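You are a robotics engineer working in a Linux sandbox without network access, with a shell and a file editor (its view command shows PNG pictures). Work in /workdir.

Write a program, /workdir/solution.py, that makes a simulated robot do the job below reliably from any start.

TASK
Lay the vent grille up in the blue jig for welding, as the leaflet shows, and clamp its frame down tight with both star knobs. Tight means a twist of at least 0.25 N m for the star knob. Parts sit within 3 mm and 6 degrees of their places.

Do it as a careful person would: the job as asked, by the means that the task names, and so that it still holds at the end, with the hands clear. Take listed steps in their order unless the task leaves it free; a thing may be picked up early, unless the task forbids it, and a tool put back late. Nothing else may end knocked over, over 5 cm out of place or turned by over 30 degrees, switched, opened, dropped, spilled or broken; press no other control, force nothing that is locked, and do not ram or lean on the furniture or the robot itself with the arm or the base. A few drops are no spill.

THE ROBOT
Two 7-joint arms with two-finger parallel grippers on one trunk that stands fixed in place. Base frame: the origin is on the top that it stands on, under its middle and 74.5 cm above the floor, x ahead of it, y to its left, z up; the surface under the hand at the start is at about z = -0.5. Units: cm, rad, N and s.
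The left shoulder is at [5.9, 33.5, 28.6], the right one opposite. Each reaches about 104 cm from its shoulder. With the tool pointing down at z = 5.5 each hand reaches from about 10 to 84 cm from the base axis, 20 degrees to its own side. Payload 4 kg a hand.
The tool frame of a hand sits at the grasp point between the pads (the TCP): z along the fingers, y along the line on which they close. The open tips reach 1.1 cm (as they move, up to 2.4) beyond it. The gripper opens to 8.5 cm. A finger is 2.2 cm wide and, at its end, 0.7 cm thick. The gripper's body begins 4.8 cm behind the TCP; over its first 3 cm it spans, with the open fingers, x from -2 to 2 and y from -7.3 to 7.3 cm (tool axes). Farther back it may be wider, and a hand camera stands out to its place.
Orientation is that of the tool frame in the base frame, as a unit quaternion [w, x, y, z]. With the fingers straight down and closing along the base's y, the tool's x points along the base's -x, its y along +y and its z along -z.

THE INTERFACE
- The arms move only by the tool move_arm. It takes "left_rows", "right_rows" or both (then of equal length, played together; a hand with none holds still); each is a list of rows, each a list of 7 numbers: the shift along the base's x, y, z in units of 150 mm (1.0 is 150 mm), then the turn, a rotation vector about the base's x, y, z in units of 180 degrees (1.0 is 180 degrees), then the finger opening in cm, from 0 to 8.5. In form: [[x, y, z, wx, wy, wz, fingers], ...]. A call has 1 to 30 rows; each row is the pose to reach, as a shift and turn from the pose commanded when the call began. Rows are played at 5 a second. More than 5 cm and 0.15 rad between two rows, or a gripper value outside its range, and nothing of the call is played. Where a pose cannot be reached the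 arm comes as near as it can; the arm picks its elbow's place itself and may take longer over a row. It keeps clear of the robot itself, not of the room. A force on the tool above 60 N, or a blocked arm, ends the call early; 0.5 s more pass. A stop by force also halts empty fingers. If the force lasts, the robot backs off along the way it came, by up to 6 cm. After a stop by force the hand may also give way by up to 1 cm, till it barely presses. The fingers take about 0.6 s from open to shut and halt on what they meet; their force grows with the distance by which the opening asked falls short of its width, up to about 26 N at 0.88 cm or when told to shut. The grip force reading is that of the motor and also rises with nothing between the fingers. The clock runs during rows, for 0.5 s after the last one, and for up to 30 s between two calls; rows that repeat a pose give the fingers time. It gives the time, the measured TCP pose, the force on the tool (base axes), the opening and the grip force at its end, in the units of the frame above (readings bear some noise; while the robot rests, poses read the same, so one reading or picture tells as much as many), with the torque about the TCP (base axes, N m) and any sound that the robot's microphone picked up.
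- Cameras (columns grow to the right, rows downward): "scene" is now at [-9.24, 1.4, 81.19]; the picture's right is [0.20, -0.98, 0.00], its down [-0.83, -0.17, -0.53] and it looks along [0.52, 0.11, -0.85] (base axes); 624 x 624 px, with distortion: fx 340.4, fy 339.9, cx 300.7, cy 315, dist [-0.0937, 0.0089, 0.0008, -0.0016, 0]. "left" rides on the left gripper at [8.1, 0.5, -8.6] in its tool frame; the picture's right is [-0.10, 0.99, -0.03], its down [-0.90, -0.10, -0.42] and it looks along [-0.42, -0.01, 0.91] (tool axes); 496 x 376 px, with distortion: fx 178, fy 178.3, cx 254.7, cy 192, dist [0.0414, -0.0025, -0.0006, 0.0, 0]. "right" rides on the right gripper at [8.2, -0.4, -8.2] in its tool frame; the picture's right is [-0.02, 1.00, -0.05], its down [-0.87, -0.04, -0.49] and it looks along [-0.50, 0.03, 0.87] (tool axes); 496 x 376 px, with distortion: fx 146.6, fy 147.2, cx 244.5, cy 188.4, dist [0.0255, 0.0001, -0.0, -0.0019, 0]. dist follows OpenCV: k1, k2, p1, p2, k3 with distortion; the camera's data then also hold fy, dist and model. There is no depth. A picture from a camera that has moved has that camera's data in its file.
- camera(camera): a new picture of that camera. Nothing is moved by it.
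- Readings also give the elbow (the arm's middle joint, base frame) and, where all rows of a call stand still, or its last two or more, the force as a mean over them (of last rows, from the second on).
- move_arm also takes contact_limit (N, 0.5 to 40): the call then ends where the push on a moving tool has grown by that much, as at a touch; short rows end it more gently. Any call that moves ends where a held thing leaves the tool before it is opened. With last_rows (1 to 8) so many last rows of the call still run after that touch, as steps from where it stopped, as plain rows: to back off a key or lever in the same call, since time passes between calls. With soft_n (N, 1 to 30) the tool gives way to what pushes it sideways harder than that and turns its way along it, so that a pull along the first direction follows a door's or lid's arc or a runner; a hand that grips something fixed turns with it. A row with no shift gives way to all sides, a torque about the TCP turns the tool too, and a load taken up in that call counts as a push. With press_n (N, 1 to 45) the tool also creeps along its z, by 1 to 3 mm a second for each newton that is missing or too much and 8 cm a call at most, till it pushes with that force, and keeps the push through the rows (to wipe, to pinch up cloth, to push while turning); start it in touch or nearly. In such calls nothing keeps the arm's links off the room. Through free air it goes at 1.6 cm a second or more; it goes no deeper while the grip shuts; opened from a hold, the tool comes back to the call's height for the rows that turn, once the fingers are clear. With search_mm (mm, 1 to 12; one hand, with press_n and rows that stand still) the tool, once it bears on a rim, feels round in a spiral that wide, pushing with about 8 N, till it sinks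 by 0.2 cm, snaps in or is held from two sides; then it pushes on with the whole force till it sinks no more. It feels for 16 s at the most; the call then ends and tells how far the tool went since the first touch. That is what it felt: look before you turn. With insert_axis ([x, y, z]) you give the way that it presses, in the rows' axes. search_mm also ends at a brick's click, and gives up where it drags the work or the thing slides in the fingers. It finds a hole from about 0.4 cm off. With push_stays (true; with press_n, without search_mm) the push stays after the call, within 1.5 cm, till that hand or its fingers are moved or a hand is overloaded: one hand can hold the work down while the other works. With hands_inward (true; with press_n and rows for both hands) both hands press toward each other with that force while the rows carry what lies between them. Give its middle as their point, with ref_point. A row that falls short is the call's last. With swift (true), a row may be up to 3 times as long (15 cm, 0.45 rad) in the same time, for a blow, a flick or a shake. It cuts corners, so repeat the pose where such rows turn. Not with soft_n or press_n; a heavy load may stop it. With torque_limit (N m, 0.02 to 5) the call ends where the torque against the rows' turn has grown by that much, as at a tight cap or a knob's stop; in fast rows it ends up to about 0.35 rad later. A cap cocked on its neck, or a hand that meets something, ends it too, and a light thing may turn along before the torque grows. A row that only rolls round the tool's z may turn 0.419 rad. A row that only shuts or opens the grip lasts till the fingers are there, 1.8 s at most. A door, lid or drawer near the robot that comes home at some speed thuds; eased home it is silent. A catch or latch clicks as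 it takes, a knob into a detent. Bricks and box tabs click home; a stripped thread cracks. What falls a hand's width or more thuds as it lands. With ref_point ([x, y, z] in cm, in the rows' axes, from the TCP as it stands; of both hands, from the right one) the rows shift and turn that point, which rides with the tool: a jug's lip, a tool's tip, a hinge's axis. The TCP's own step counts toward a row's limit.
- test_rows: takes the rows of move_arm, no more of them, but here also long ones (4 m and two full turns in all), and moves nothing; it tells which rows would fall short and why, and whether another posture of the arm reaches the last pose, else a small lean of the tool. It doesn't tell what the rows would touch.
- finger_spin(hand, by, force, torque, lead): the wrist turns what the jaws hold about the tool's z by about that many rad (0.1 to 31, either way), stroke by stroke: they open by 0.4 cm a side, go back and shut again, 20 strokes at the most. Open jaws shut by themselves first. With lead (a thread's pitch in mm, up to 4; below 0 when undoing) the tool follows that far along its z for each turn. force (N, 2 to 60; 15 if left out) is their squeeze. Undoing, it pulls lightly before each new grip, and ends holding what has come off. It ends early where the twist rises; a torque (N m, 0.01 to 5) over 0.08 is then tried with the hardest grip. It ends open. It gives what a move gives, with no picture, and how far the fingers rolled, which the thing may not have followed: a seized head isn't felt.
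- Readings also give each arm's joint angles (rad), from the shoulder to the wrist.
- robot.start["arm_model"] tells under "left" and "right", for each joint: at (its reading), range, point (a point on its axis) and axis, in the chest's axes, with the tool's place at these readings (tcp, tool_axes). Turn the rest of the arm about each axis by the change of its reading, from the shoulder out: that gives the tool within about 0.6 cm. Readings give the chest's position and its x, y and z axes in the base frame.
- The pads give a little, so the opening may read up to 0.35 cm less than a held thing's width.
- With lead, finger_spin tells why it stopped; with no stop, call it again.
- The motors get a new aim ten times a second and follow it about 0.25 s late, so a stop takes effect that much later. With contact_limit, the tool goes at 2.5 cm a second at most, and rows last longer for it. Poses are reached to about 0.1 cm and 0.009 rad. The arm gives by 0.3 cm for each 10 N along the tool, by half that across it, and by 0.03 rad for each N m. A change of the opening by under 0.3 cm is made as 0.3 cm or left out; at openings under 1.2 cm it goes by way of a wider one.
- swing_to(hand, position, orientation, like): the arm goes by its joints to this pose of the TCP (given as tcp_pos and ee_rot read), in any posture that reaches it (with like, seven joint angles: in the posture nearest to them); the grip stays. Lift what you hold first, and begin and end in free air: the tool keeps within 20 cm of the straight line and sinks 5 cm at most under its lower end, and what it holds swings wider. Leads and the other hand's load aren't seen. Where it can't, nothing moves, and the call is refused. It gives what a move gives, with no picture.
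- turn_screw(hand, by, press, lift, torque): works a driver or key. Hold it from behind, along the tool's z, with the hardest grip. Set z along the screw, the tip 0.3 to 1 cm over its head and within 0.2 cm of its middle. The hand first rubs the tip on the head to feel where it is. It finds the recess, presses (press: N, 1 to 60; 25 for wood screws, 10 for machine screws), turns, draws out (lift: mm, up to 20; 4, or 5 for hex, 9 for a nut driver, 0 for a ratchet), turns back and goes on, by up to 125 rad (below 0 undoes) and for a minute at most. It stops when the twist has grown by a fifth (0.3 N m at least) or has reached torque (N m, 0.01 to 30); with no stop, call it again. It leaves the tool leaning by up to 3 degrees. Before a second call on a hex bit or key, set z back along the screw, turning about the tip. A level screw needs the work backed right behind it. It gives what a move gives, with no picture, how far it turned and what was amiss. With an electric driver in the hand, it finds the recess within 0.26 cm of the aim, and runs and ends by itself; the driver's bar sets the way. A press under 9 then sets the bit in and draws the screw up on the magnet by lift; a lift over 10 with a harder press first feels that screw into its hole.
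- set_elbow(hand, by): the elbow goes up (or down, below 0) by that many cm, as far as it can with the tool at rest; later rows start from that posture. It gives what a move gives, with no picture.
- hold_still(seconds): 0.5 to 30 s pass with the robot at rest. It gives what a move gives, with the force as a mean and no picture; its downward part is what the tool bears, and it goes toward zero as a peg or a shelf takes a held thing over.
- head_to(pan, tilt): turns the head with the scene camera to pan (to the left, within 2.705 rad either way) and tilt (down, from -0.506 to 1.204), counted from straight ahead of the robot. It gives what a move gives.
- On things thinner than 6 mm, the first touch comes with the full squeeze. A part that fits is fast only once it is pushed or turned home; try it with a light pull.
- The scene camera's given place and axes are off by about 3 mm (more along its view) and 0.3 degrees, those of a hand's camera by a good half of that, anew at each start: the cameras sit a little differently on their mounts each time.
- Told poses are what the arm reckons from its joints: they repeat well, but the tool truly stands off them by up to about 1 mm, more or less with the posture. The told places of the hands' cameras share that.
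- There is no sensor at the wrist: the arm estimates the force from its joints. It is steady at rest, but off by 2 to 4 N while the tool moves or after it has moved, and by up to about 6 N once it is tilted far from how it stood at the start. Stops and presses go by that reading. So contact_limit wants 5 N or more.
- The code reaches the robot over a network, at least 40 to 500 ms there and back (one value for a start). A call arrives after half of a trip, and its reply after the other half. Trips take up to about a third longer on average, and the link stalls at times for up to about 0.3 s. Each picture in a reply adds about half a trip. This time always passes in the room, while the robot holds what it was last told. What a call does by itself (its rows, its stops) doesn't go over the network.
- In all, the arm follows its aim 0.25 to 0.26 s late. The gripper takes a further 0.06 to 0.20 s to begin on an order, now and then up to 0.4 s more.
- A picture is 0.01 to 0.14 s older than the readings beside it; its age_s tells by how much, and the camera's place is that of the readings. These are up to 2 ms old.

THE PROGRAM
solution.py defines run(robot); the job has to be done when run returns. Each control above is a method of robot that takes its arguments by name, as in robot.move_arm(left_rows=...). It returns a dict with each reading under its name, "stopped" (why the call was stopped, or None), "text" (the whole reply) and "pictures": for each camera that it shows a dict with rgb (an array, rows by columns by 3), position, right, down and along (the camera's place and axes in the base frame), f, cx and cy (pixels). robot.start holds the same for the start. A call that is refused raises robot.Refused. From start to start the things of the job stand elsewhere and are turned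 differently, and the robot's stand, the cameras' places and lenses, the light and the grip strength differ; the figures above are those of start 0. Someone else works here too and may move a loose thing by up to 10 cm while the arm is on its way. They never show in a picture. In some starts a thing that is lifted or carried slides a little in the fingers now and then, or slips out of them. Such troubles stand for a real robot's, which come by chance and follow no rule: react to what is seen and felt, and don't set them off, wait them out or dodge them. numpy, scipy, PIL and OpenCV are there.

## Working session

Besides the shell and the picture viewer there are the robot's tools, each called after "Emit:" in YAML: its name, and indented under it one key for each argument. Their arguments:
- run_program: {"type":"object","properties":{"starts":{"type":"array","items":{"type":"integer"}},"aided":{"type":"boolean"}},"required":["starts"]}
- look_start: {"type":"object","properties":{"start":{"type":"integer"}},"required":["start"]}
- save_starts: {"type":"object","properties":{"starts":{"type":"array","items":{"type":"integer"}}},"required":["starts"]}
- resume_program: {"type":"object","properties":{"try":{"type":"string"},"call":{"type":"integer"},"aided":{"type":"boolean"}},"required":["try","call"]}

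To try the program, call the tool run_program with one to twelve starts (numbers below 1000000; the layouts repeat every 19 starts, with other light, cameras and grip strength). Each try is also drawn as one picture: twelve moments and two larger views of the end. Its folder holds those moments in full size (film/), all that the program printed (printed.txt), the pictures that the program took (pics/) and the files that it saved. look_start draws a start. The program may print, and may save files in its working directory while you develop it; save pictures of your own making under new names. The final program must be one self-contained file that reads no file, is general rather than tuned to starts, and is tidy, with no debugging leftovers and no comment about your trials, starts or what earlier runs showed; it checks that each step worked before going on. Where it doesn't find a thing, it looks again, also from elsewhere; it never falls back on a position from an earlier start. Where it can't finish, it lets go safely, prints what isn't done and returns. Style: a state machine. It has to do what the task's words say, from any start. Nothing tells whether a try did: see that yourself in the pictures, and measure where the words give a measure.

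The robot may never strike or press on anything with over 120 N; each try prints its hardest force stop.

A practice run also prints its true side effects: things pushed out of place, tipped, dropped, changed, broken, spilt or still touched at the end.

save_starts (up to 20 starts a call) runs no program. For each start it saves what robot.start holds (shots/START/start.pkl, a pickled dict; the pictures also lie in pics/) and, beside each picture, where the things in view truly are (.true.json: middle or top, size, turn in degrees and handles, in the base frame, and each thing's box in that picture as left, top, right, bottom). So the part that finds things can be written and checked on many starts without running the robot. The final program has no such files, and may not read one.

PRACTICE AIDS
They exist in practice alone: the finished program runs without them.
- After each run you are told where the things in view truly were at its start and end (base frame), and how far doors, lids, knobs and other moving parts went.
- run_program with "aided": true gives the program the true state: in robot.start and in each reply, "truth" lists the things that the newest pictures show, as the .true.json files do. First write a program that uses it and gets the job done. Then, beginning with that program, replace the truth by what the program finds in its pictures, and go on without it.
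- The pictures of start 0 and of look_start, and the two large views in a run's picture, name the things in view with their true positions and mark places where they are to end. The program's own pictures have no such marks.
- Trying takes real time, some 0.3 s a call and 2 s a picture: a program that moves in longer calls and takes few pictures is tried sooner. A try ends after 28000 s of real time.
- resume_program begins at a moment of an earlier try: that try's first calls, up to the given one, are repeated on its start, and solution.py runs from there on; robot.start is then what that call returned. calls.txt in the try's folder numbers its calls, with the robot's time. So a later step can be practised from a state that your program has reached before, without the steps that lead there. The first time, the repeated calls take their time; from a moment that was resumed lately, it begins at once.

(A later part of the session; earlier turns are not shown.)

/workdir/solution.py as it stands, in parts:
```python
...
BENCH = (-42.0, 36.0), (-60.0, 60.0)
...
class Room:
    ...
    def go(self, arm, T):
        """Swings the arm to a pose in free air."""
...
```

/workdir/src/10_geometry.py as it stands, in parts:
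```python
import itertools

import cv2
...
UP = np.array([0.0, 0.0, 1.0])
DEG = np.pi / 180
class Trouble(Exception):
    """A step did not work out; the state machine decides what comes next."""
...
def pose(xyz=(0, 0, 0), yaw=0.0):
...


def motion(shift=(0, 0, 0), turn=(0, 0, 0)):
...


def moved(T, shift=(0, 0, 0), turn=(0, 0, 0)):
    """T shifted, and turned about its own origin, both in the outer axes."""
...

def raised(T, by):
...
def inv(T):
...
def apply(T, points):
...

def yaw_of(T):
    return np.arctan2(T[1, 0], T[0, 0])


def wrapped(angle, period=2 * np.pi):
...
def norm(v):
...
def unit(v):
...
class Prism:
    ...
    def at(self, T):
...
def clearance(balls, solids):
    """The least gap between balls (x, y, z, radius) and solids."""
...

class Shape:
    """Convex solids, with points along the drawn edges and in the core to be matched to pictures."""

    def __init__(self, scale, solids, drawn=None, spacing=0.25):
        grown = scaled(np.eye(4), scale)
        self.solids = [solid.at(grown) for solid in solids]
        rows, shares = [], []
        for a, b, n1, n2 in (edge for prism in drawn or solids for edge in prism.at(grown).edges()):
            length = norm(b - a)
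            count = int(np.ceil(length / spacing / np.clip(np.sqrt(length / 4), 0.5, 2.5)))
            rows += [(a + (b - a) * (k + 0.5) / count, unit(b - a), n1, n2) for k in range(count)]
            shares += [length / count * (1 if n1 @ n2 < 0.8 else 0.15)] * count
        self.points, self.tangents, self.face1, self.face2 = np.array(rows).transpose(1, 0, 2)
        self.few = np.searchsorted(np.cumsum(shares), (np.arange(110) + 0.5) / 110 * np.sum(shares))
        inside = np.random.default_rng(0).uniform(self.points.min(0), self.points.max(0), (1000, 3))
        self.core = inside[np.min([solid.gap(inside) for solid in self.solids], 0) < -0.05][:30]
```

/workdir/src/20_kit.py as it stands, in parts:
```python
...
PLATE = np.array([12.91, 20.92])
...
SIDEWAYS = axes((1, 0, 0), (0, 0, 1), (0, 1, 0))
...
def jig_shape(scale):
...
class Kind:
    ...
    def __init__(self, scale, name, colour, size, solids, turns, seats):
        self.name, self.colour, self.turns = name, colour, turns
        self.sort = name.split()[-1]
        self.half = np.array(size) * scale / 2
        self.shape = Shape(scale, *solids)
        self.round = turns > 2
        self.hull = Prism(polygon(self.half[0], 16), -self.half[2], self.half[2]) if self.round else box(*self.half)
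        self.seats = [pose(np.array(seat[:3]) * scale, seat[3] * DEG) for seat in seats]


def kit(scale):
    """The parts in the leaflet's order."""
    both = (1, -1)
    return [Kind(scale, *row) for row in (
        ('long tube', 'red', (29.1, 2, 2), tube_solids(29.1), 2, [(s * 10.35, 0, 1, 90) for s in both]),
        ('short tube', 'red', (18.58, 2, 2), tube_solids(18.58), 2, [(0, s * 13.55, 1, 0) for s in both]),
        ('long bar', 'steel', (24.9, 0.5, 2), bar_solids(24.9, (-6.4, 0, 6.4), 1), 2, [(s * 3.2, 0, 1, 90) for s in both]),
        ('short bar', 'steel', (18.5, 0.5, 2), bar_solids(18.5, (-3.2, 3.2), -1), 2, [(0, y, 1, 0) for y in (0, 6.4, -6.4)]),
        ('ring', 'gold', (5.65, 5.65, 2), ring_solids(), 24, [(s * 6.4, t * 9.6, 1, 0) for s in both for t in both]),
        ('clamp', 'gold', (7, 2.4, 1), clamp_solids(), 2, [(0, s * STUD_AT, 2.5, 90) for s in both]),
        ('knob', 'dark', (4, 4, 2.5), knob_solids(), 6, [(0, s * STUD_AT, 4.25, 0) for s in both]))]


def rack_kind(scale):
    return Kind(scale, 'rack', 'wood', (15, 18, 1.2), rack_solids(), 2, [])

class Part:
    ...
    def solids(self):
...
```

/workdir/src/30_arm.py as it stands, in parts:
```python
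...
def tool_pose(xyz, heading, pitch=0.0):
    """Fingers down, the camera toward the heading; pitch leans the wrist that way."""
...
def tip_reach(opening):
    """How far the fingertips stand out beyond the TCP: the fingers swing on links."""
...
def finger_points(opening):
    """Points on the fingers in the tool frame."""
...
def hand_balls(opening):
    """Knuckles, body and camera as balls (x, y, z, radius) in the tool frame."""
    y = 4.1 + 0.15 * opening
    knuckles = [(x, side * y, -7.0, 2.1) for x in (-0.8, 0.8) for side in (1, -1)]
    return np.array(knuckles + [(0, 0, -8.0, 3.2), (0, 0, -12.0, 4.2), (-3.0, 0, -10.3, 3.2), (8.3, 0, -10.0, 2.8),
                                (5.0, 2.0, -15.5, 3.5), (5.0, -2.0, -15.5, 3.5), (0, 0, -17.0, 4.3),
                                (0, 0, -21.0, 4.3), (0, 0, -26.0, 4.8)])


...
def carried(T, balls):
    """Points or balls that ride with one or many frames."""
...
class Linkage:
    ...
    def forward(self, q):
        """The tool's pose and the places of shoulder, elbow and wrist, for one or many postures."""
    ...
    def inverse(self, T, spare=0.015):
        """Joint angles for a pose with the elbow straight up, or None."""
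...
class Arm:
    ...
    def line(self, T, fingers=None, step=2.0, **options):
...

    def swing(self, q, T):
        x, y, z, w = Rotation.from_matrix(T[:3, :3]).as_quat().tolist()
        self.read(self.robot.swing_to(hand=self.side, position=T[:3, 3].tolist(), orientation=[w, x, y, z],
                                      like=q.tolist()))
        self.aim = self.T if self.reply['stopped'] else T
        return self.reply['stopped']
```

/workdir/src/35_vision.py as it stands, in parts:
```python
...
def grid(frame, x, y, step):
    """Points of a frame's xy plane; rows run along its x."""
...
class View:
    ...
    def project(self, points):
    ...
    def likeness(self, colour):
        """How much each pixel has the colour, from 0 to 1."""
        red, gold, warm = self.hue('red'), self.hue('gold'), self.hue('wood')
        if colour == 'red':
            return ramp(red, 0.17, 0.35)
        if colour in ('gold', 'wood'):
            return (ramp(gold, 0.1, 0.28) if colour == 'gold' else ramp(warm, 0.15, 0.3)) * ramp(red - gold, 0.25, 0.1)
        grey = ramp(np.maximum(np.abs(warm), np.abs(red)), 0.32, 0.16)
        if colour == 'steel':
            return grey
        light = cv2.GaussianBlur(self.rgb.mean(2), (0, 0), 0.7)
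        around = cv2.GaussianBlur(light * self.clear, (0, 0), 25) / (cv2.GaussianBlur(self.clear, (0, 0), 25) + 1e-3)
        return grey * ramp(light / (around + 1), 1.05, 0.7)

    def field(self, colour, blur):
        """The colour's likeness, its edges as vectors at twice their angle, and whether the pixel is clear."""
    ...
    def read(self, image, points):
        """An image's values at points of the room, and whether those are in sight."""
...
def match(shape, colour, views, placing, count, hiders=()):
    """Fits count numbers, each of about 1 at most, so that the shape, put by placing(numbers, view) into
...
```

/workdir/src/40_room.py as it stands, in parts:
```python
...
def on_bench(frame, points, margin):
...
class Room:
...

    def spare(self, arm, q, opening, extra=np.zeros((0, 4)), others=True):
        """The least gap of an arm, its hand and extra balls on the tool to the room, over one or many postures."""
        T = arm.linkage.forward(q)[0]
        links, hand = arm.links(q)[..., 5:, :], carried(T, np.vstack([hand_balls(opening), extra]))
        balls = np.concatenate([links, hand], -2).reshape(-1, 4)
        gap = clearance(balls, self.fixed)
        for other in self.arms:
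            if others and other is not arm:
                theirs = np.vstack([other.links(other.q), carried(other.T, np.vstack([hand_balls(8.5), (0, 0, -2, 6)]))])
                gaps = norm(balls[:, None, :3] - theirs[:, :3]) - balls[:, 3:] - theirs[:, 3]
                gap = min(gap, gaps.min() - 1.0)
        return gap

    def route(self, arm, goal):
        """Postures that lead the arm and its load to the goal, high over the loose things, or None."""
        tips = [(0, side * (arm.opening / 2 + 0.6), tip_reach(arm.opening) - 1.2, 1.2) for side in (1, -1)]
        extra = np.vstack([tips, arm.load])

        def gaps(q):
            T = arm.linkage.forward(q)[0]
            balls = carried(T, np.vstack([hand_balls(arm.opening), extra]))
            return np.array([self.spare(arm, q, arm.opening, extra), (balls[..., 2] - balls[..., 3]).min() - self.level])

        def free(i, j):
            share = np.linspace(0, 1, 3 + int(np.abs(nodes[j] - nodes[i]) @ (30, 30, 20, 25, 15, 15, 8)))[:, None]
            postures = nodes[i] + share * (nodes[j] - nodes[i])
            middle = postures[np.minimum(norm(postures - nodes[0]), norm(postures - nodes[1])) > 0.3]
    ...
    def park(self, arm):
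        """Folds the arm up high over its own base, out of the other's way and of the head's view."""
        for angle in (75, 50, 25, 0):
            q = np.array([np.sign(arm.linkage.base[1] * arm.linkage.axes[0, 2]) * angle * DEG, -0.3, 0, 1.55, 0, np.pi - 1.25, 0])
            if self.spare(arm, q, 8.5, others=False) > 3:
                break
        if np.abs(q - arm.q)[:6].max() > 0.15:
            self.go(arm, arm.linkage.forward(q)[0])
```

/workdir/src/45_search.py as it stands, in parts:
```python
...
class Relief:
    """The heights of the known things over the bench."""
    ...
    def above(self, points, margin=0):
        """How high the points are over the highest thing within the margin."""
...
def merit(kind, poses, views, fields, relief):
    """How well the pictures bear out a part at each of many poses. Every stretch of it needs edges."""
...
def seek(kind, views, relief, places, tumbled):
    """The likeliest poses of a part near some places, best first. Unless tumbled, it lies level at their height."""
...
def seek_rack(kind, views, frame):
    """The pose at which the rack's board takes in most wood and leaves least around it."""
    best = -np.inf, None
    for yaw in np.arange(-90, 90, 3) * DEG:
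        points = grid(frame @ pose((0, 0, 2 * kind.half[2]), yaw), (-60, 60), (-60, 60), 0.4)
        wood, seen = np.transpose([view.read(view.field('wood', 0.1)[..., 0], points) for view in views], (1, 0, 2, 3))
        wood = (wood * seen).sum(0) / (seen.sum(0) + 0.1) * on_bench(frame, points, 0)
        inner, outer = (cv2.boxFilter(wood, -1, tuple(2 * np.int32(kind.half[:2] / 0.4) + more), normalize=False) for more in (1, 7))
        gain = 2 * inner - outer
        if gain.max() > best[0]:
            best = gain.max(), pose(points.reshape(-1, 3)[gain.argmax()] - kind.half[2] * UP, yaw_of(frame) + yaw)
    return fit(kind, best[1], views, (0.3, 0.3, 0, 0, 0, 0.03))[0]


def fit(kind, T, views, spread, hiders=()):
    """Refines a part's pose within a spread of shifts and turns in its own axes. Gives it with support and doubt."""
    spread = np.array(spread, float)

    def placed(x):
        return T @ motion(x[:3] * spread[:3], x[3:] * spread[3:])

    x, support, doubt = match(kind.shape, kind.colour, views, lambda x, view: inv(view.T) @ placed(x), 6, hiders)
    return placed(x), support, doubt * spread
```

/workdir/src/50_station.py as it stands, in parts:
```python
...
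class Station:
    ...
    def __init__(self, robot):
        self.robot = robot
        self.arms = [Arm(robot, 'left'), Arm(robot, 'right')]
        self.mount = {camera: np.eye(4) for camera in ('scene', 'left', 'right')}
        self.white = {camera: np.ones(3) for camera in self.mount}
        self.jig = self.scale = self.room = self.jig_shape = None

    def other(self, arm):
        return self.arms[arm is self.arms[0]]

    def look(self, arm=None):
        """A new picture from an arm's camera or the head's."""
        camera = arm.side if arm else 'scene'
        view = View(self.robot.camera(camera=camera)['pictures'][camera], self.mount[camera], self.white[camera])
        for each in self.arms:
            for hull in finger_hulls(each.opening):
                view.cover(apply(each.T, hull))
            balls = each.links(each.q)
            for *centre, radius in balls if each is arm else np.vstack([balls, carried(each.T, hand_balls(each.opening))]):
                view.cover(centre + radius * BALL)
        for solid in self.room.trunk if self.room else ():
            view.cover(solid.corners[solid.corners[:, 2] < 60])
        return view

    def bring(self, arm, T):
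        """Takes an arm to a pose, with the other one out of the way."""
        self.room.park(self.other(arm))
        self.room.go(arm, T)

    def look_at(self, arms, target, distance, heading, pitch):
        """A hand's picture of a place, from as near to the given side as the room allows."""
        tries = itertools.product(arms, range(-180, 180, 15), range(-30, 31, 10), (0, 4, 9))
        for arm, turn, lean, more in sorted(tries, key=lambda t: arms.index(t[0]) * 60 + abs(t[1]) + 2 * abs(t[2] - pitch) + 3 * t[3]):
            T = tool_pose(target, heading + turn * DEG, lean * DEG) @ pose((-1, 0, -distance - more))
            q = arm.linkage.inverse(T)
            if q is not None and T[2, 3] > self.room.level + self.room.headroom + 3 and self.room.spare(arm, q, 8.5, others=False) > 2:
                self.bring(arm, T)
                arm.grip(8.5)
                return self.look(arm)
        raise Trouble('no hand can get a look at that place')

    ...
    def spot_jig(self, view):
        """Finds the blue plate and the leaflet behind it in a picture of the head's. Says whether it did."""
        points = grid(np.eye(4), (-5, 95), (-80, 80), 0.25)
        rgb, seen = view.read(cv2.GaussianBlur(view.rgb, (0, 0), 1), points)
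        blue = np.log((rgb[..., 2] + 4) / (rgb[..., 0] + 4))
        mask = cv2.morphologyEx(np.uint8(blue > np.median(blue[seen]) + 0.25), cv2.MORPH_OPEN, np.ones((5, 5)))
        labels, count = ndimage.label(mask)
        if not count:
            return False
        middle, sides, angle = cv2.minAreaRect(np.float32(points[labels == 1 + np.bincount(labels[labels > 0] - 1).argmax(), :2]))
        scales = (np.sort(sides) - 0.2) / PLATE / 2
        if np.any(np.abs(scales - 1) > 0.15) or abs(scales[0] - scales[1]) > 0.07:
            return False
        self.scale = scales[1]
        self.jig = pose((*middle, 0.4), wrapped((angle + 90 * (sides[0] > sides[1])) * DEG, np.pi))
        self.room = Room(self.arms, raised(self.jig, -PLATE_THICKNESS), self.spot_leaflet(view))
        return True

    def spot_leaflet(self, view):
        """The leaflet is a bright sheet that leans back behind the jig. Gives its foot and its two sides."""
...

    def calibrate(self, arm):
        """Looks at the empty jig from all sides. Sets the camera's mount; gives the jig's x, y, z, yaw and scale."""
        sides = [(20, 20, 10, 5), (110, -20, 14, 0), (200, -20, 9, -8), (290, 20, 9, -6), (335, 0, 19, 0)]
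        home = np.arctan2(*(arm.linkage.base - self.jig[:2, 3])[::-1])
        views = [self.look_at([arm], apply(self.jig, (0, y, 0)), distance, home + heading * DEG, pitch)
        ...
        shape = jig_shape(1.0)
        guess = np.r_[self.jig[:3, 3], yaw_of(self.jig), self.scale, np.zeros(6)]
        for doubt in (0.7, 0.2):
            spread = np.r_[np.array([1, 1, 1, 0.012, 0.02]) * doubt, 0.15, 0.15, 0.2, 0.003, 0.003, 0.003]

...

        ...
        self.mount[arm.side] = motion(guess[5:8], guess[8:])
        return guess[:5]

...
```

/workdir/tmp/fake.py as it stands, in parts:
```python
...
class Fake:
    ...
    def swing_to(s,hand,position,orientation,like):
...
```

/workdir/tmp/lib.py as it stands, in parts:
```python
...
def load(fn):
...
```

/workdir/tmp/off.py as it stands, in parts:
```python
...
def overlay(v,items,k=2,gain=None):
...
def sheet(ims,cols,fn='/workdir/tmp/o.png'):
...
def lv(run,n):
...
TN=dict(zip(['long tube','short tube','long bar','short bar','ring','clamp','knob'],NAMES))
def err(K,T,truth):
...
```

```bash
cd /workdir/tmp; cat > t2.py <<'E'
from off import *
for s in eval(sys.argv[1]):
    run=f'009_start{s}'; v=lv(run,12); S=v.d['scale']; J=v.d['jig']; F=raised(J,-S); solids=[x.at(J) for x in jig_shape(S).solids]
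    KS={k.name:k for k in kit(S)+[rack_kind(S)]}
    parts=[Part(KS[n],T) for n,T in pickle.load(open(f'parts{s}.pkl','rb')) if n in('rack','knob') or norm(err(KS[n],T,v.truth)[:3])<1]
    N=len(glob.glob(f'../runs/{run}/v*.pkl')); ims=[]; res=[]
    for n in range(16,N-2,3):
        vs=[lv(run,n+i) for i in range(3)]; _,name,Q=vs[0].d['note']; K=KS[name]; t0=time.time()
        tr=[t for w in vs for t in w.truth]
        same=[p for p in parts if p.kind is K and not p.seat]
        if same:
            gone=max(same,key=lambda p:(lambda e:norm(e[:3]) if e is not None else 0)(err(K,p.T,tr))-norm(p.T[:2,3]-Q[:2,3])*(1 if name in('knob','ring','clamp') else 0)); parts.remove(gone)
        hid=solids+[x for p in parts for x in p.solids()]; rel=Relief(F,hid)
        pl=grid(pose((*Q[:2,3],F[2,3]+1.2)),(-13,13),(-13,13),.4).reshape(-1,3)
        P,sc=seek(K,vs,rel,pl,True); t1=time.time()-t0
        T,sup,d=fit(K,P[0],vs,(.2,.15,.15,.1,.2/K.half[0],.2/K.half[0])); e=err(K,T,tr)
        if e is None: e=np.zeros(6)
        per={'tube':90,'ring':180,'clamp':180}.get(K.sort,360); de=min(abs(wrapped(e[4]-e[5],per)),abs(wrapped(e[4]+e[5],per)))
        bad=norm(e[:3])>.35 or de>8
        print(s,n,name,f'{sc[0]:.2f}/{sup:.2f} {t1:.0f}s',e if bad else f'{norm(e[:3]):.2f} {de:.0f}','BAD'*int(bad))
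        res.append((n,name,T,list(hid and [(p.kind.name,p.T) for p in parts])))
        p=Part(K,T); p.seat=1; parts.append(p)
    pickle.dump(res,open(f'res{s}.pkl','wb'))
E
export OMP_NUM_THREADS=1 OPENBLAS_NUM_THREADS=1; python3 t2.py 0,4,9 > a.txt & python3 t2.py 12,14,16; wait; cat a.txt
```

```text
12 16 short bar 0.77/0.96 2s [-0.05 -0.02  0.36  0.17 85.22 90.  ] BAD
12 19 short bar 0.64/0.85 2s 0.21 1 
12 22 short bar 0.79/0.86 2s 0.05 1 
14 16 short bar 0.61/0.84 2s 0.08 2 
14 19 short bar 0.65/0.85 2s 0.05 1 
14 22 short bar 0.77/0.88 2s 0.12 2 
14 25 long bar 0.77/0.83 2s 0.20 1 
14 28 long bar 0.58/0.73 2s [ 15.21  -9.93   1.41  50.7  136.29   4.  ] BAD
14 31 knob 0.20/0.45 2s [ -3.38   4.83   1.34 -20.46  70.57   0.  ] BAD
14 34 ring 0.68/0.73 1s 0.25 3 
14 37 ring 0.69/0.76 1s 0.10 2 
14 40 clamp 0.74/0.74 1s [ 0.11  0.04  0.06  0.1  11.92  0.  ] BAD
14 43 long tube 0.46/0.74 2s 0.24 5 
14 46 short tube 0.61/0.86 1s 0.29 4 
16 16 short bar 0.66/0.84 2s 0.05 0 
16 19 short bar 0.75/0.95 2s 0.18 6 
16 22 short bar 0.68/0.79 2s 0.09 1 
16 25 long bar 0.52/0.78 2s 0.05 0 
16 28 long bar 0.75/0.92 2s 0.11 1 
16 31 knob 0.40/0.46 1s [ 13.31  13.17  -0.5   -5.75 124.59 158.  ] BAD
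16 34 ring 0.69/0.76 1s 0.31 0 
16 37 ring 0.72/0.73 1s 0.05 3 
16 40 clamp 0.69/0.81 1s 0.21 6 
16 43 long tube 0.65/0.88 2s 0.09 0 
16 46 short tube 0.63/0.86 2s 0.00 0 
0 16 short bar 0.82/0.93 2s 0.12 2 
0 19 short bar 0.80/0.94 2s 0.14 5 
0 22 short bar 0.63/0.78 2s 0.18 1 
0 25 long bar 0.53/0.76 2s 0.22 1 
0 28 long bar 0.67/0.92 2s 0.13 3 
0 31 knob 0.62/0.70 1s [ 11.57  16.18  -1.05 -20.48 138.95  90.  ] BAD
0 34 ring 0.57/0.78 1s 0.11 1 
0 37 ring 0.65/0.83 1s 0.09 5 
0 40 clamp 0.50/0.73 1s 0.13 4 
0 43 long tube 0.68/0.75 1s [ -0.01   0.12  -0.24  -0.14  15.04 136.  ] BAD
4 16 short bar 0.58/0.83 2s 0.13 1 
4 19 short bar 0.70/0.87 2s 0.16 1 
4 22 short bar 0.69/0.92 2s 0.20 1 
4 25 long bar 0.65/0.88 2s 0.13 1 
4 28 long bar 0.53/0.75 2s 0.06 0 
4 31 ring 0.66/0.78 1s 0.14 3 
4 34 ring 0.67/0.79 1s 0.18 4 
4 37 long tube 0.61/0.86 2s 0.17 0 
4 40 short tube 0.68/0.87 2s 0.14 0 
9 16 short bar 0.82/0.92 2s 0.15 5 
9 19 long bar 0.70/0.87 2s 0.21 3 
9 22 long bar 0.58/0.83 2s 0.14 4 
9 25 knob 0.25/0.50 1s [ 0.01  1.42 -0.01 -1.25 91.62 56.  ] BAD
9 28 knob 0.32/0.77 1s [ -0.12   0.06  -0.41  -0.39 161.48 161.  ] BAD
9 31 ring 0.67/0.80 1s 0.20 1 
9 34 ring 0.53/0.59 1s 0.23 0 
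9 37 clamp 0.66/0.91 1s [ -0.06   0.04   0.26  -0.07 171.57   0.  ] BAD
```

```bash
cd /workdir/tmp; cat > t3.py <<'E'
from off import *
ims=[]
for s,n in eval(sys.argv[1]):
    run=f'009_start{s}'; r=[x for x in pickle.load(open(f'res{s}.pkl','rb')) if x[0]==n][0]
    for i in range(3):
        v=lv(run,n+i); K={k.name:k for k in kit(v.d['scale'])}[r[1]]; Q=v.d['note'][2]
        ts=[t for t in v.truth if t['name']==TN[r[1]]]; t=min(ts,key=lambda t:norm(Q[:2,3]-t['centre'][:2]))['centre'] if ts else Q[:3,3]
        if norm(np.array(t[:2])-Q[:2,3])>15: t=r[2][:3,3]
        k=3 if K.half[0]<4 else 2
        im=np.pad(overlay(v,[(K.shape,r[2],True)],k),((200,200),(200,200),(0,0))); c=np.int32(v.project(np.array(t))*k)+200
        ims.append(im[c[1]-110:c[1]+110,c[0]-110:c[0]+110])
sheet(ims,6)
E
python3 t3.py "(14,31),(16,31),(0,31),(9,25),(9,28),(0,43),(14,28),(14,40)"
```

```text
(no output)
```

View /workdir/tmp/o.png

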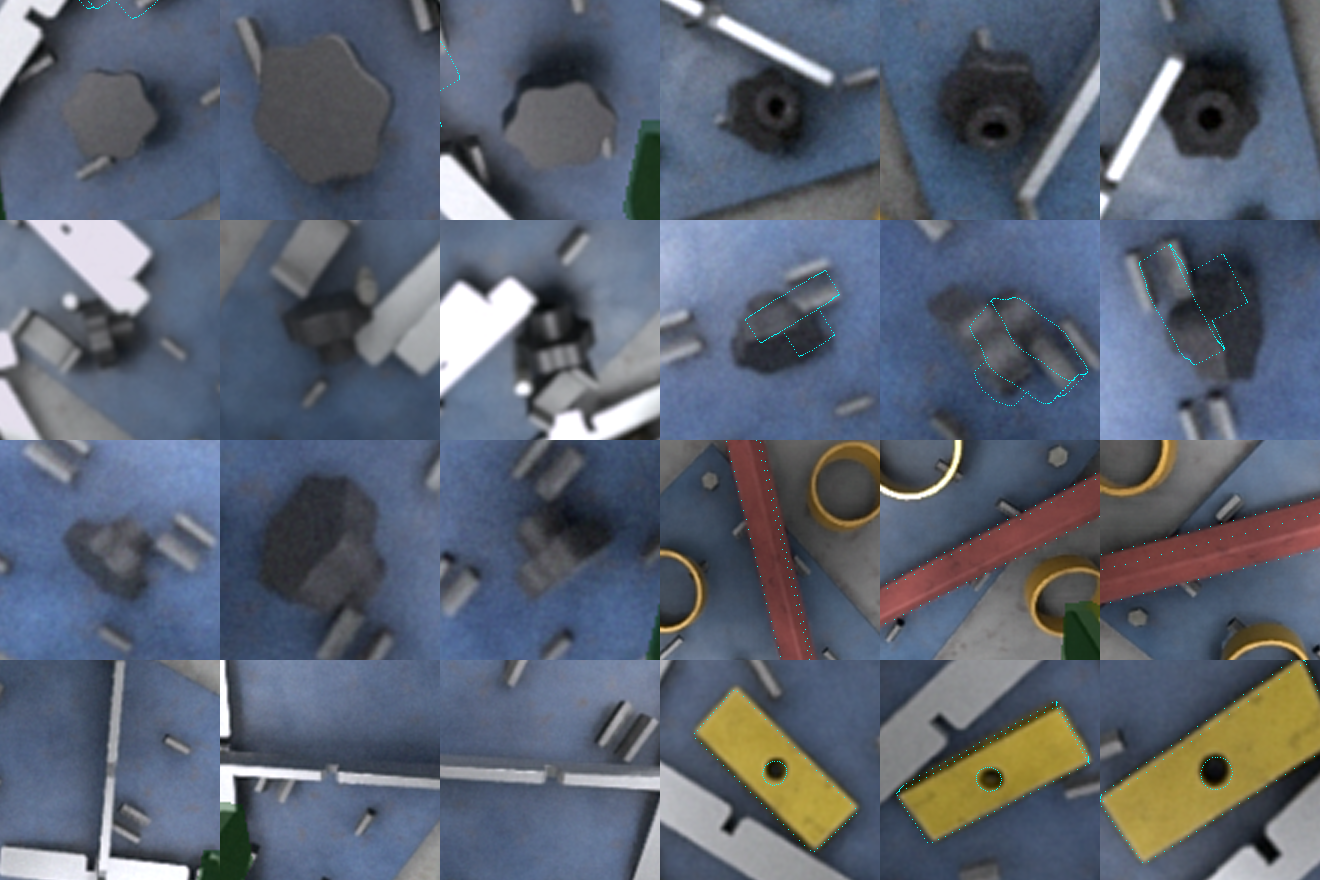

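```bash
cd /workdir && python3 - <<'E'
def sub(p,*pairs):
    s=open(p).read()
    for a,b in zip(pairs[::2],pairs[1::2]):
        assert s.count(a)==1,(p,a,s.count(a)); s=s.replace(a,b)
    open(p,'w').write(s)
open('tmp/ed.py','w').write('''def sub(p,*pairs):
    import glob
    p=glob.glob('/workdir/src/'+p+'*')[0] if p[0].isdigit() else '/workdir/'+p
    s=open(p).read()
    for a,b in zip(pairs[::2],pairs[1::2]):
        if isinstance(a,tuple):
            i=s.index(a[0]); j=s.index(a[1],i) if a[1] else len(s); s=s[:i]+b+s[j:]; continue
        assert s.count(a)==1,(p,a,s.count(a)); s=s.replace(a,b)
    open(p,'w').write(s)
''')
E
cd tmp && python3 - <<'E'
from ed import sub
sub('10','import itertools\n','import collections\nimport itertools\n',
'''def yaw_of(T):''','''def turn_onto(a, b):
    """The least turn that takes one direction to another."""
    return unit(np.cross(a, b)) * np.arctan2(norm(np.cross(a, b)), a @ b)


def yaw_of(T):''')
sub('20','''        self.seats = [pose(np.array(seat[:3]) * scale, seat[3] * DEG) for seat in seats]
''','''        self.seats = [pose(np.array(seat[:3]) * scale, seat[3] * DEG) for seat in seats]
        rolls = {'tube': 4, 'ring': 2, 'clamp': 2}.get(self.sort, 1)
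        self.rolls = np.array([motion(turn=(2 * np.pi * k / rolls, 0, 0)) for k in range(rolls)])
        self.twins = np.array([pose(yaw=yaw * DEG) @ roll for yaw in range(0, 360, 30 if self.round else 180) for roll in self.rolls])

    def upright(self, T):
        """Of the poses that look the same, the most upright one."""
        return max(T @ self.rolls, key=lambda twin: twin[2, 2])

    def tilt(self, T):
        return np.arccos(np.clip(self.upright(T)[2, 2], -1, 1))

    def misfit(self, A, B):
        """How far the part's corners lie apart between two poses."""
        T = self.upright(inv(A) @ B)
        T = T @ pose(yaw=(0 if self.round else wrapped(yaw_of(T), np.pi)) - yaw_of(T))
        return norm(apply(T, self.hull.corners) - self.hull.corners).max()
''')
sub('35','self.rgb.mean(2), (0, 0), 0.7)\n        around','self.rgb.max(2), (0, 0), 0.7)\n        around')
sub('30','''        self.read(self.robot.swing_to(hand=self.side, position=T[:3, 3].tolist(), orientation=[w, x, y, z],
                                      like=q.tolist()))
''','''        try:
            self.read(self.robot.swing_to(hand=self.side, position=T[:3, 3].tolist(), orientation=[w, x, y, z], like=q.tolist()))
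        except self.robot.Refused as refusal:
            return str(refusal)
''','''    def swing(self, q, T):
''','''    def swing(self, q, T):
        """Goes by the joints to a pose. Gives why it did not get there, or None."""
''')
sub('40',('    def spare(','    def route('),'''    def spare(self, arm, q, opening, extra=np.zeros((0, 4)), other_q=None):
        """The least gap of an arm, its hand and extra balls on the tool to the room, over one or many postures.
        The other arm counts if its posture is given."""
        T = arm.linkage.forward(q)[0]
        links, hand = arm.links(q)[..., 5:, :], carried(T, np.vstack([hand_balls(opening), extra]))
        balls = np.concatenate([links, hand], -2).reshape(-1, 4)
        gap = clearance(balls, self.fixed)
        if other_q is None:
            return gap
        other = self.other(arm)
        hand = carried(other.linkage.forward(other_q)[0], hand_balls(other.opening))
        return min(gap, ball_gap(balls, np.vstack([other.links(other_q), hand])) - 0.5)

    def other(self, arm):
        return self.arms[arm is self.arms[0]]

    def reaches(self, arm, T, opening, gap):
        q = arm.linkage.inverse(T)
        return q is not None and self.spare(arm, q, opening) > gap

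''',
'''        tips = [(0, side * (arm.opening / 2 + 0.6), tip_reach(arm.opening) - 1.2, 1.2) for side in (1, -1)]
        extra = np.vstack([tips, arm.load])

''','''
''','np.vstack([hand_balls(arm.opening), extra]))\n            return np.array([self.spare(arm, q, arm.opening, extra), (balls[..., 2] - balls[..., 3]).min() - self.level])',
'np.vstack([hand_balls(arm.opening), arm.load]))\n            return np.array([self.spare(arm, q, arm.opening, arm.load, self.other(arm).q),\n                             (balls[..., 2] - balls[..., 3]).min() - self.level])',
'8.5, others=False)','8.5)')
sub('30','''    """Knuckles, body and camera as balls''','''    """Fingers, body and camera as balls''',
'''    return np.array(knuckles + [(0, 0, -8.0, 3.2), (0, 0, -12.0, 4.2), (-3.0, 0, -10.3, 3.2), (8.3, 0, -10.0, 2.8),
                                (5.0, 2.0, -15.5, 3.5), (5.0, -2.0, -15.5, 3.5), (0, 0, -17.0, 4.3),
                                (0, 0, -21.0, 4.3), (0, 0, -26.0, 4.8)])
''','''    fingers = [(0, side * (opening / 2 + out), tip_reach(opening) - up, radius)
               for side in (1, -1) for out, up, radius in ((0.6, 1.2, 1.2), (1.3, 4.2, 1.8))]
    body = [(0, 0, -8.0, 3.2), (0, 0, -12.0, 4.2), (-3.0, 0, -10.3, 3.2), (8.3, 0, -10.0, 2.8), (5.0, 2.0, -15.5, 3.5),
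            (5.0, -2.0, -15.5, 3.5), (0, 0, -17.0, 4.3), (0, 0, -21.0, 4.3), (0, 0, -26.0, 4.8)]
    return np.array(fingers + knuckles + body)
''')
sub('10','''class Shape:''','''def ball_gap(ours, theirs):
    return (norm(ours[:, None, :3] - theirs[:, :3]) - ours[:, 3:] - theirs[:, 3]).min()


class Shape:''')
sub('45',"(0.3, 0.3, 0, 0, 0, 0.03))[0]","(0.3, 0.3, 0, 0, 0, 0.03))[0]",('def fit(kind',''),'''def fit(kind, T, views, spread, hiders=(), frame=None):
    """Refines a part's pose within a spread of shifts and turns in a frame: by default a level one along the part.
    Gives the pose, its support and what is left of the spread."""
    spread = np.array(spread, float)
    frame = pose(T[:3, 3], yaw_of(T)) if frame is None else frame
    within = inv(frame) @ T

    def placed(x):
        return frame @ motion(x[:3] * spread[:3], x[3:] * spread[3:]) @ within

    x, support, doubt = match(kind.shape, kind.colour, views, lambda x, view: inv(view.T) @ placed(x), 6, hiders)
    return placed(x), support, doubt * spread


def settled(kind, T, relief):
    """The pose with a face flat on what is under it, if the part lies about so."""
    normal = max([*T[:3, :3].T, *-T[:3, :3].T], key=lambda axis: axis[2])
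    flat = moved(T, turn=turn_onto(normal, UP))
    points = apply(flat, kind.shape.points)
    points[:, :2] += 0.15 * (flat[:2, 3] - points[:, :2])
    flat = raised(flat, -relief.above(points).min())
    return kind.upright(flat if kind.misfit(T, flat) < 0.55 else T)
''')
sub('50',('    def other(','    def look('),'','self.room.park(self.other(arm))','self.room.park(self.room.other(arm))',
'''            q = arm.linkage.inverse(T)
            if q is not None and T[2, 3] > self.room.level + self.room.headroom + 3 and self.room.spare(arm, q, 8.5, others=False) > 2:
''','''            if T[2, 3] > self.room.level + self.room.headroom + 2.4 and self.room.reaches(arm, T, 8.5, 2.5):
''',
'''        self.jig = self.scale''','''        self.jig_for = {}
        self.jig = self.scale''',
'''    def calibrate(''','''    def touch_plate(self, arm):
        """The height of the plate's top, by a light touch on its bare middle."""
        for heading in range(0, 360, 30):
            T = self.jig @ tool_pose((0, 0, tip_reach(0)), heading * DEG)
            if all(self.room.reaches(arm, raised(T, height), 8.5, 2.5) for height in (-1.5, 7)):
                self.bring(arm, raised(T, 7))
                arm.line(raised(T, 1.8), 0, contact_limit=10)
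                touched, height = arm.line(raised(T, -1.5), step=0.1, contact_limit=7), arm.T[2, 3] - tip_reach(0)
                arm.line(raised(T, 7))
                if touched:
                    return height
        raise Trouble('the %s hand does not feel the plate' % arm.side)

    def calibrate(''',
'''        sides = [(20''','''        height = self.touch_plate(arm)
        sides = [(20''','np.r_[self.jig[:3, 3], yaw_of','np.r_[self.jig[:2, 3], height, yaw_of','np.array([1, 1, 1, 0.012, 0.02])','np.array([1, 1, 0, 0.012, 0.02])',
'''        return guess[:5]''','''        self.jig_for[arm] = pose(guess[:3], guess[3])
        return guess[:5]''','Looks at the empty jig from all sides.','Touches the empty jig and looks at it from all sides.',
'''self.spot_leaflet(view))
        return view
''','''self.spot_leaflet(view))
''')
E
cat > ../src/55_stock.py <<'E'


# ---------------------------------------------------------------- what lies where

class Stock:
    """The parts that have been found, loose or in their seats."""

    def __init__(self, station):
        self.station, self.room = station, station.room
        self.kinds = kit(station.scale)
        self.jig_solids = [solid.at(station.jig) for solid in station.jig_shape.solids]
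        self.parts, self.rack = [], None
        self.phantoms = []

    def solids(self, but=None):
        things = [part for part in self.parts + [self.rack] if part not in (but, None)]
        return self.jig_solids + [solid for part in things for solid in part.solids()]

    def relief(self, but=None):
        return Relief(self.room.frame, self.solids(but))

    def neighbours(self, part):
        """The solids that are near enough to hide some of a part."""
        points = apply(part.T, part.kind.shape.points)
        return [solid for solid in self.solids(part) if solid.gap(points).min() < 4]

    def free_seats(self, kind):
        taken = [part.seat for part in self.parts if part.kind is kind]
        return [seat for seat in range(len(kind.seats)) if seat not in taken]

    def wanted(self):
        """The kind whose turn it is, or None."""
        return next((kind for kind in self.kinds if self.free_seats(kind)), None)

    def missing(self, kind):
        return len(kind.seats) - sum(part.kind is kind for part in self.parts)

    def in_the_way(self, part):
        places = apply(inv(self.station.jig) @ part.T, part.kind.shape.core)[:, :2]
        return np.all(np.abs(places) < (PLATE - 1.5) * self.station.scale, 1).any()

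    def note_seat(self, part):
        """Notes the free seat in which a part lies, if any. A knob counts only once it is tight."""
        for seat in self.free_seats(part.kind):
            T = self.station.jig @ part.kind.seats[seat]
            if part.kind.sort != 'knob' and part.kind.misfit(T, part.T) < 0.6:
                part.seat, part.T = seat, T

    def score(self, part, views):
        fields = [view.field(part.kind.colour, 1.0) for view in views]
        return merit(part.kind, part.T[None], views, fields, self.relief(part))[0]

    def places(self, middle, reach, height):
        """Points over the bare bench and the things on it."""
        points = grid(pose((*middle[:2], self.room.level + height)), (-reach, reach), (-reach, reach), 0.5).reshape(-1, 3)
        return points[self.possible(points)]

    def possible(self, points):
        return on_bench(self.room.frame, points, 1) & (np.min([solid.gap(points) for solid in self.room.fixed], 0) > 0.5)

    def discover(self, kind, views, areas, tumbled, least):
        """Adds the missing parts of a kind that the pictures show in the areas."""
        if not self.missing(kind):
            return
        relief = self.relief()
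        finds = [find for places in areas if len(places) for find in zip(*seek(kind, views, relief, places, tumbled))]
        for T, score in sorted(finds, key=lambda find: -find[1]):
            if score < least or not self.missing(kind):
                return
            ruled_out = score < 0.5 and any(ghost.kind is kind and norm((ghost.T - T)[:2, 3]) < 3 for ghost in self.phantoms)
            if ruled_out or not self.possible(T[:3, 3]) or np.mean(relief.above(apply(T, kind.shape.core), 0.2) < -0.2) > 0.3:
                continue
            turn = 0.2 / kind.half[0]
            part = Part(kind, T)
            T = fit(kind, T, views, (0.3, 0.15, 0.15 * tumbled, 0.1 * tumbled, turn * tumbled, turn), self.neighbours(part))[0]
            part.T = settled(kind, T, relief) if tumbled else T
            self.note_seat(part)
            self.parts.append(part)
            relief = self.relief()

    def survey(self):
        """Looks over the whole bench with the head and both hands, and finds the parts anew."""
        station, room = self.station, self.room
        for arm in station.arms:
            room.park(arm)
        views = [station.look()]
        for place in ((-14, 40), (16, 40), (16, 8), (-20, 0), (16, -36), (-12, -36)):
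            target = apply(room.frame, (*(place + room.random.uniform(-3, 3, 2)), 0))
            views += station.views_of(target, 17, [yaw_of(room.frame) + np.pi], -20)
        self.rack = None
        kind = rack_kind(station.scale)
        T = seek_rack(kind, views, room.frame)
        close = station.views_of(T[:3, 3], 14, yaw_of(T) + np.array([0, 0.5, 1]) * np.pi, -10)
        self.rack = Part(kind, fit(kind, T, close, (0.3, 0.3, 0, 0, 0, 0.02))[0])
        self.parts = [part for part in self.parts if part.seat is not None]
        for kind in self.kinds:
            if kind.sort == 'bar':
                slots = grid(raised(self.rack.T, self.rack.kind.half[2] + kind.half[2]), (-3, 3), (-10, 10), 0.2)
                self.discover(kind, close, [slots.reshape(-1, 3)], False, 0.36)
            self.discover(kind, views, [self.places(room.frame[:3, 3], 80, kind.half[2])], False, 0.3)
        for kind in self.kinds:
            middles = grid(room.frame, (-29, 23), (-45, 45), 26).reshape(-1, 3)
            self.discover(kind, views, (self.places(middle, 15, 1.2) for middle in middles), True, 0.25)

    def search(self, lost):
        """Looks from three sides at where a part was last, and finds the loose parts there anew."""
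        middle = np.r_[lost.T[:2, 3], self.room.level + 1.5]
        headings = self.room.random.uniform(0, 2 * np.pi) + np.array([0, 2.1, 4.2])
        views = self.station.views_of(middle, 13 + lost.kind.half[0] / 3, headings, 10)
        near = [part for part in self.parts if norm(part.T[:3, 3] - middle) < 12]
        gone = [part for part in near if part is not lost and self.score(part, views) < (0.25 if part.seat is None else 0.08)]
        self.parts = [part for part in self.parts if part not in gone + [lost]]
        for kind in self.kinds:
            if any(part.kind is kind for part in gone + [lost]):
                self.discover(kind, views, [self.places(middle, reach, 1.2) for reach in (5, 15)], True, 0.38)
        if self.missing(lost.kind):
            self.phantoms.append(lost)
E
cat > ../src/60_planner.py <<'E'


# ---------------------------------------------------------------- planning the grasps

# The tool's pose in the part's frame; a rough grasp holds the part too loosely to seat it.
Grasp = collections.namedtuple('Grasp', 'tool width rough cost')

# How much wider than the part the fingers open, how far they keep from other things, and what that costs.
APPROACHES = [(2.0, 0.4, 0.0), (1.0, 0.2, 0.7), (0.5, 0.2, 2.0), (0.5, 0, 6.0)]
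RELEASE = 0.8


def holds(kind):
    """Where the pads can take a part: a frame whose y runs between them, the width there,
    half the size of the patch that they bear on, and whether the hold is rough."""
    length, thickness, height = kind.half
    if kind.sort == 'knob':
        for k in range(12):
            yield pose((0, 0, 0.54 * height), k * 30 * DEG), (1.81, 2)[k % 2] * length, (0.9, 0.46 * height), k % 2 == 1
    elif kind.sort == 'ring':
        for k in range(24):
            yield pose(yaw=k * 15 * DEG), 2 * length, (0.5, height), False
            yield pose(yaw=k * 15 * DEG) @ pose((0, (-1) ** k * (length - 0.25), 0)), 0.5, (0.5, height), True
    else:
        most = min(int((length - 1.1) / 1.35), 6)
        for k, step, askew in itertools.product(range(4), range(-most, most + 1), (0, 20, -20)):
            across, up = (height, thickness) if k % 2 else (thickness, height)
            width = 2 * (across * np.cos(askew * DEG) + up * abs(np.sin(askew * DEG)))
            yield motion((1.35 * step, 0, 0), ((90 * k + askew) * DEG, 0, 0)), width, (2, up), askew != 0


def grasps(kind):
    found = []
    pad = grid(SIDEWAYS, (-1, 1), (-1.95, -0.05), 0.1).reshape(-1, 3)
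    for pitch, beyond in itertools.product(range(-180, 180, 10), (0.8, 0.55, 0.3, 0.12, -0.15, -0.4)):
        tips = tool_pose((0, 0, 0), 0, pitch * DEG) @ pose((0, 0, beyond))
        for frame, width, patch, rough in holds(kind):
            if abs(tips[2, 2]) < 0.75 and not (kind.round and width > 1):
                continue
            bite = np.all(np.abs(apply(tips, pad)[:, ::2]) < patch, 1).sum() * 0.01
            tool = frame @ tips @ pose((0, 0, -tip_reach(width)))
            if bite > 0.55 and clearance(carried(tool, hand_balls(width)[4:]), [kind.hull]) > 0.7:
                lean = kind.tilt(tool_pose((0, 0, 0), 0) @ inv(tool))
                found.append(Grasp(tool, width, rough, 2 / bite + norm(frame[:2, 3]) / 3 + (lean / 0.4) ** 2 + 4 * rough))
    return sorted(found, key=lambda grasp: grasp.cost)


def leeway(relief, tools, opening, margin):
    """How much lower the hand could go from each of many poses."""
    balls = carried(tools, hand_balls(opening)[4:])
    return np.minimum(relief.above(carried(tools, finger_points(opening)), margin).min(-1) - 0.08,
                      (relief.above(balls[..., :3], 2) - balls[..., 3]).min(-1) - 0.4)


class Planner:
    """Chooses how a part is picked up, and how it goes on from there."""

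    def __init__(self, stock):
        self.stock, self.station, self.room = stock, stock.station, stock.room
        self.grasps = {kind: grasps(kind) for kind in stock.kinds}

    def hover(self, kind, grasp, T):
        """The tool's pose straight over T at which its load is clear of everything."""
        lowest = apply(T @ inv(grasp.tool), kind.hull.corners)[:, 2].min()
        return raised(T, max(2.0, self.room.level + self.room.headroom + 0.5 + 0.1 * kind.half[0] - lowest))

    def works(self, arm, kind, grasp, T, opening):
        return self.room.reaches(arm, T, opening, 0.6) and self.room.reaches(arm, self.hover(kind, grasp, T), opening, 0.8)

    def pick(self, part, failures):
        """The arm, the grasp and the opening with which to take a part, unlike the tool poses that failed."""
        kind, relief = part.kind, self.stock.relief(part)
        options = [grasp for grasp in self.grasps[kind] if part.T[2] @ grasp.tool[:, 2] < -0.45]
        tools, widths = part.T @ np.array([grasp.tool for grasp in options]), np.array([grasp.width for grasp in options])
        costs, openings = np.full(len(options), np.inf), np.zeros(len(options))
        for (wider, margin, cost), width in itertools.product(APPROACHES, set(widths)):
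            k = np.flatnonzero((widths == width) & np.isinf(costs))
            k = k[(leeway(relief, tools[k], width + wider, margin) > 0) & (leeway(relief, tools[k], width, 0) > 0)]
            costs[k], openings[k] = cost, width + wider
        costs += [grasp.cost for grasp in options] + (np.arccos(-tools[:, 2, 2].clip(-1, 1)) / 0.4) ** 2
        for T in failures:
            costs += 2 * np.exp(-(((tools - T) * (2, 2, 2, 0.3)) ** 2).sum((1, 2)))
        ranking = [(costs[k] + abs(norm(part.T[:2, 3] - arm.linkage.base) - 40) / 8, k, arm)
                   for k in np.flatnonzero(np.isfinite(costs)) for arm in self.room.arms]
        picks = ((arm, options[k], openings[k]) for _, k, arm in sorted(ranking, key=lambda entry: entry[0])
                 if self.works(arm, kind, options[k], tools[k], openings[k]))
        tried = []
        for arm, grasp, opening in itertools.islice(picks, 250):
            grasp = grasp._replace(rough=grasp.rough or (kind.half[0] < 5 and kind.tilt(part.T) > 0.02))
            if self.seating(arm, kind, grasp, relief):
                return arm, grasp, opening
            tried.append((arm, grasp, opening))
        if not tried:
            raise Trouble('no hand can take the %s where it lies' % kind.name)
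        return next((pick for pick in tried[:10] if self.meeting(pick[0], kind, pick[1], relief)), tried[0])

    def seating(self, arm, kind, grasp, relief):
        """A free seat that the arm can put its load in: its number, the part's pose there in the jig's frame,
        and how far over that the fingers have to let go. None if there is none."""
        if grasp.rough or kind is not self.stock.wanted():
            return None
        jig, opening = self.station.jig_for[arm], grasp.width + RELEASE
        for lean, seat in itertools.product((0, 0.025, 0.05) if kind.round else (0,), self.stock.free_seats(kind)):
            goals = jig @ kind.seats[seat] @ kind.twins
            away = unit(np.r_[goals[0, :2, 3] - arm.linkage.base, 0])
            goals[:, :3, :3] = motion(turn=lean * np.cross(UP, away))[:3, :3] @ goals[:, :3, :3]
            tools = goals @ grasp.tool
            drops = np.maximum(-leeway(relief, tools, opening, 0.2), -leeway(relief, tools, grasp.width, 0.2)).clip(0)
            fits = (drops <= 1.4 * (kind.sort == 'ring')) & (tools[:, 2, 2] < (-0.995 if kind.sort == 'knob' else -0.75))
            ways = [k for k in np.flatnonzero(fits) if self.works(arm, kind, grasp, raised(tools[k], drops[k]), opening)]
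            if ways:
                k = max(ways, key=lambda k: self.ease(arm, raised(tools[k], drops[k]), opening))
                return seat, inv(jig) @ goals[k], drops[k]
        return None

    def ease(self, arm, T, opening):
        q = arm.linkage.inverse(T)
        return min(self.room.spare(arm, q, opening), 4) - abs(q[6])

    def meeting(self, arm, kind, grasp, relief):
        """For a bar that is held by its edges: a grasp by which the other arm can seat it,
        and a pose in the air at which both hands can hold it. None if there is none."""
        if kind.sort != 'bar' or grasp.rough or grasp.width < kind.half[2]:
            return None
        room, taker = self.room, self.room.other(arm)
        hand = carried(grasp.tool, hand_balls(grasp.width + 2))
        free = (second for second in self.grasps[kind]
                if not second.rough and second.width < kind.half[2] and ball_gap(hand, carried(second.tool, hand_balls(3))) > 1.8)
        free = list(itertools.islice(free, 60))
        second = next((second for second in free if self.seating(taker, kind, second, relief)), free[0])
        down = motion(turn=turn_onto(unit(grasp.tool[:3, 2] + second.tool[:3, 2]), -UP))
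        for z, y, x, yaw in itertools.product((4, 10, 16), (0, 10, -10), (38, 30, 46), range(0, 360, 15)):
            T = pose((x, y, room.level + room.headroom + z), yaw * DEG) @ down
            postures = [[each.linkage.inverse(T @ tool @ pose((0, 0, -back)), 0.1) for back in (0, 6)]
                        for each, tool in ((arm, grasp.tool), (taker, second.tool))]
            if all(q is not None for pair in postures for q in pair) and all(
                    min(room.spare(arm, q, 4, other_q=p), room.spare(taker, p, 3) - 2, room.spare(arm, q, 4) - 2) > 0
                    for q, p in zip(postures[0], postures[1][::-1])):
                return second, T
        return None

    def resting(self, arm, part, grasp):
        """The tool's pose that stands its load on a bare place of the bench, as upright as may be."""
        kind, room, relief = part.kind, self.room, self.stock.relief(part)
        places = grid(room.frame, *BENCH, 3.0).reshape(-1, 3)
        walls = np.min([solid.gap(places + UP) for solid in room.fixed], 0)
        costs = 0.3 * norm(places - part.T[:3, 3]) + 2 * (13 - walls).clip(0) + room.random.uniform(0, 4, len(places))
        for each in room.arms:
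            costs += (np.abs(norm(places[:, :2] - each.linkage.base) - 46) - 16).clip(0)
        places = places[np.argsort(costs)]
        places = places[on_bench(room.frame, places, 8) & (relief.above(places, 4) > -0.1)][:120]
        leans = [motion(turn=(roll * DEG, 0, 0)) @ tool_pose((0, 0, 0), 0, pitch * DEG)
                 for roll in (0, 20, -20) for pitch in range(-60, 41, 10)]
        for lean in sorted(leans, key=lambda T: kind.tilt(T @ inv(grasp.tool)) + 0.1 * T[2, 2] + 0.5 * abs(T[2, 1])):
            body = lean @ inv(grasp.tool)
            start = pose((*-body[:2, 3], -apply(body, kind.shape.points)[:, 2].min())) @ lean
            for margin, place in itertools.product((4, 2), places):
                tools = np.array([pose(place, yaw * DEG) for yaw in range(0, 360, 30)]) @ start
                points = carried(tools @ inv(grasp.tool), kind.shape.points[kind.shape.few])
                bare = np.all((relief.above(points, margin) > -0.1) & on_bench(room.frame, points, 4), 1)
                for k in np.flatnonzero(bare & (leeway(relief, tools, grasp.width + 2, 0.4) > -0.3)):
                    if (min(solid.gap(points[k]).min() for solid in room.fixed) > 3
                            and room.reaches(arm, tools[k], 8.5, 2) and self.works(arm, kind, grasp, tools[k], 8.5)):
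                        return tools[k]
        raise Trouble('there is no bare place for the %s' % kind.name)
E
python3 - <<'E'
from ed import sub
sub('50','''    def balance(''','''    def views_of(self, target, distance, headings, pitch):
        """Pictures of a place from several sides, by the hand that suits it."""
        arms = sorted(self.arms, key=lambda arm: abs(norm(target[:2] - arm.linkage.base) - 42))
        views = []
        for heading in headings:
            with contextlib.suppress(Trouble):
                views.append(self.look_at(arms, target, distance, heading, pitch))
        return views or [self.look()]

    def balance(''')
sub('10','import collections\n','import collections\nimport contextlib\n')
E
grep -h -A3 "fingers rolled" ../runs/00[5-8]*/printed.txt | cut -c1-300 | head -12; python3 - <<'E'
import pickle
s=pickle.load(open('/workdir/shots/0/start.pkl','rb')); print(s['arm_model']['left']['range'], list(s))
E
```

```text
fingers rolled: 14.312
strokes: 6
(array([-0.06,  0.06,  0.4 ]), np.float64(80.5), 0)
clock: 646.6
--
fingers rolled: 12.566
strokes: 5
(array([-0.06,  0.06,  0.2 ]), np.float64(80.5), 0)
 end (array([-0.06,  0.06,  0.2 ]), np.float64(80.5), 0)
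--
fingers rolled: 0.524
strokes: 1
[[-3.05433, 3.05433], [-2.19911, 2.19911], [-3.05433, 3.05433], [0.03491, 2.53073], [-3.05433, 3.05433], [-2.04204, 2.04204], [-3.05433, 3.05433]] ['stopped', 'text', 'clock', 'left_tcp_pos', 'left_ee_rot', 'left_wrist_force', 'left_torque', 'left_opening', 'left_finger_force', 'left_joint angles', 'left_elbow', 'right_tcp_pos', 'right_ee_rot', 'right_wrist_force', 'right_torque', 'right_opening', 'right_finger_force', 'right_joint angles', 'right_elbow', 'chest position', 'chest axes', 'head pan, tilt', 'pictures', 'arm_model']
```

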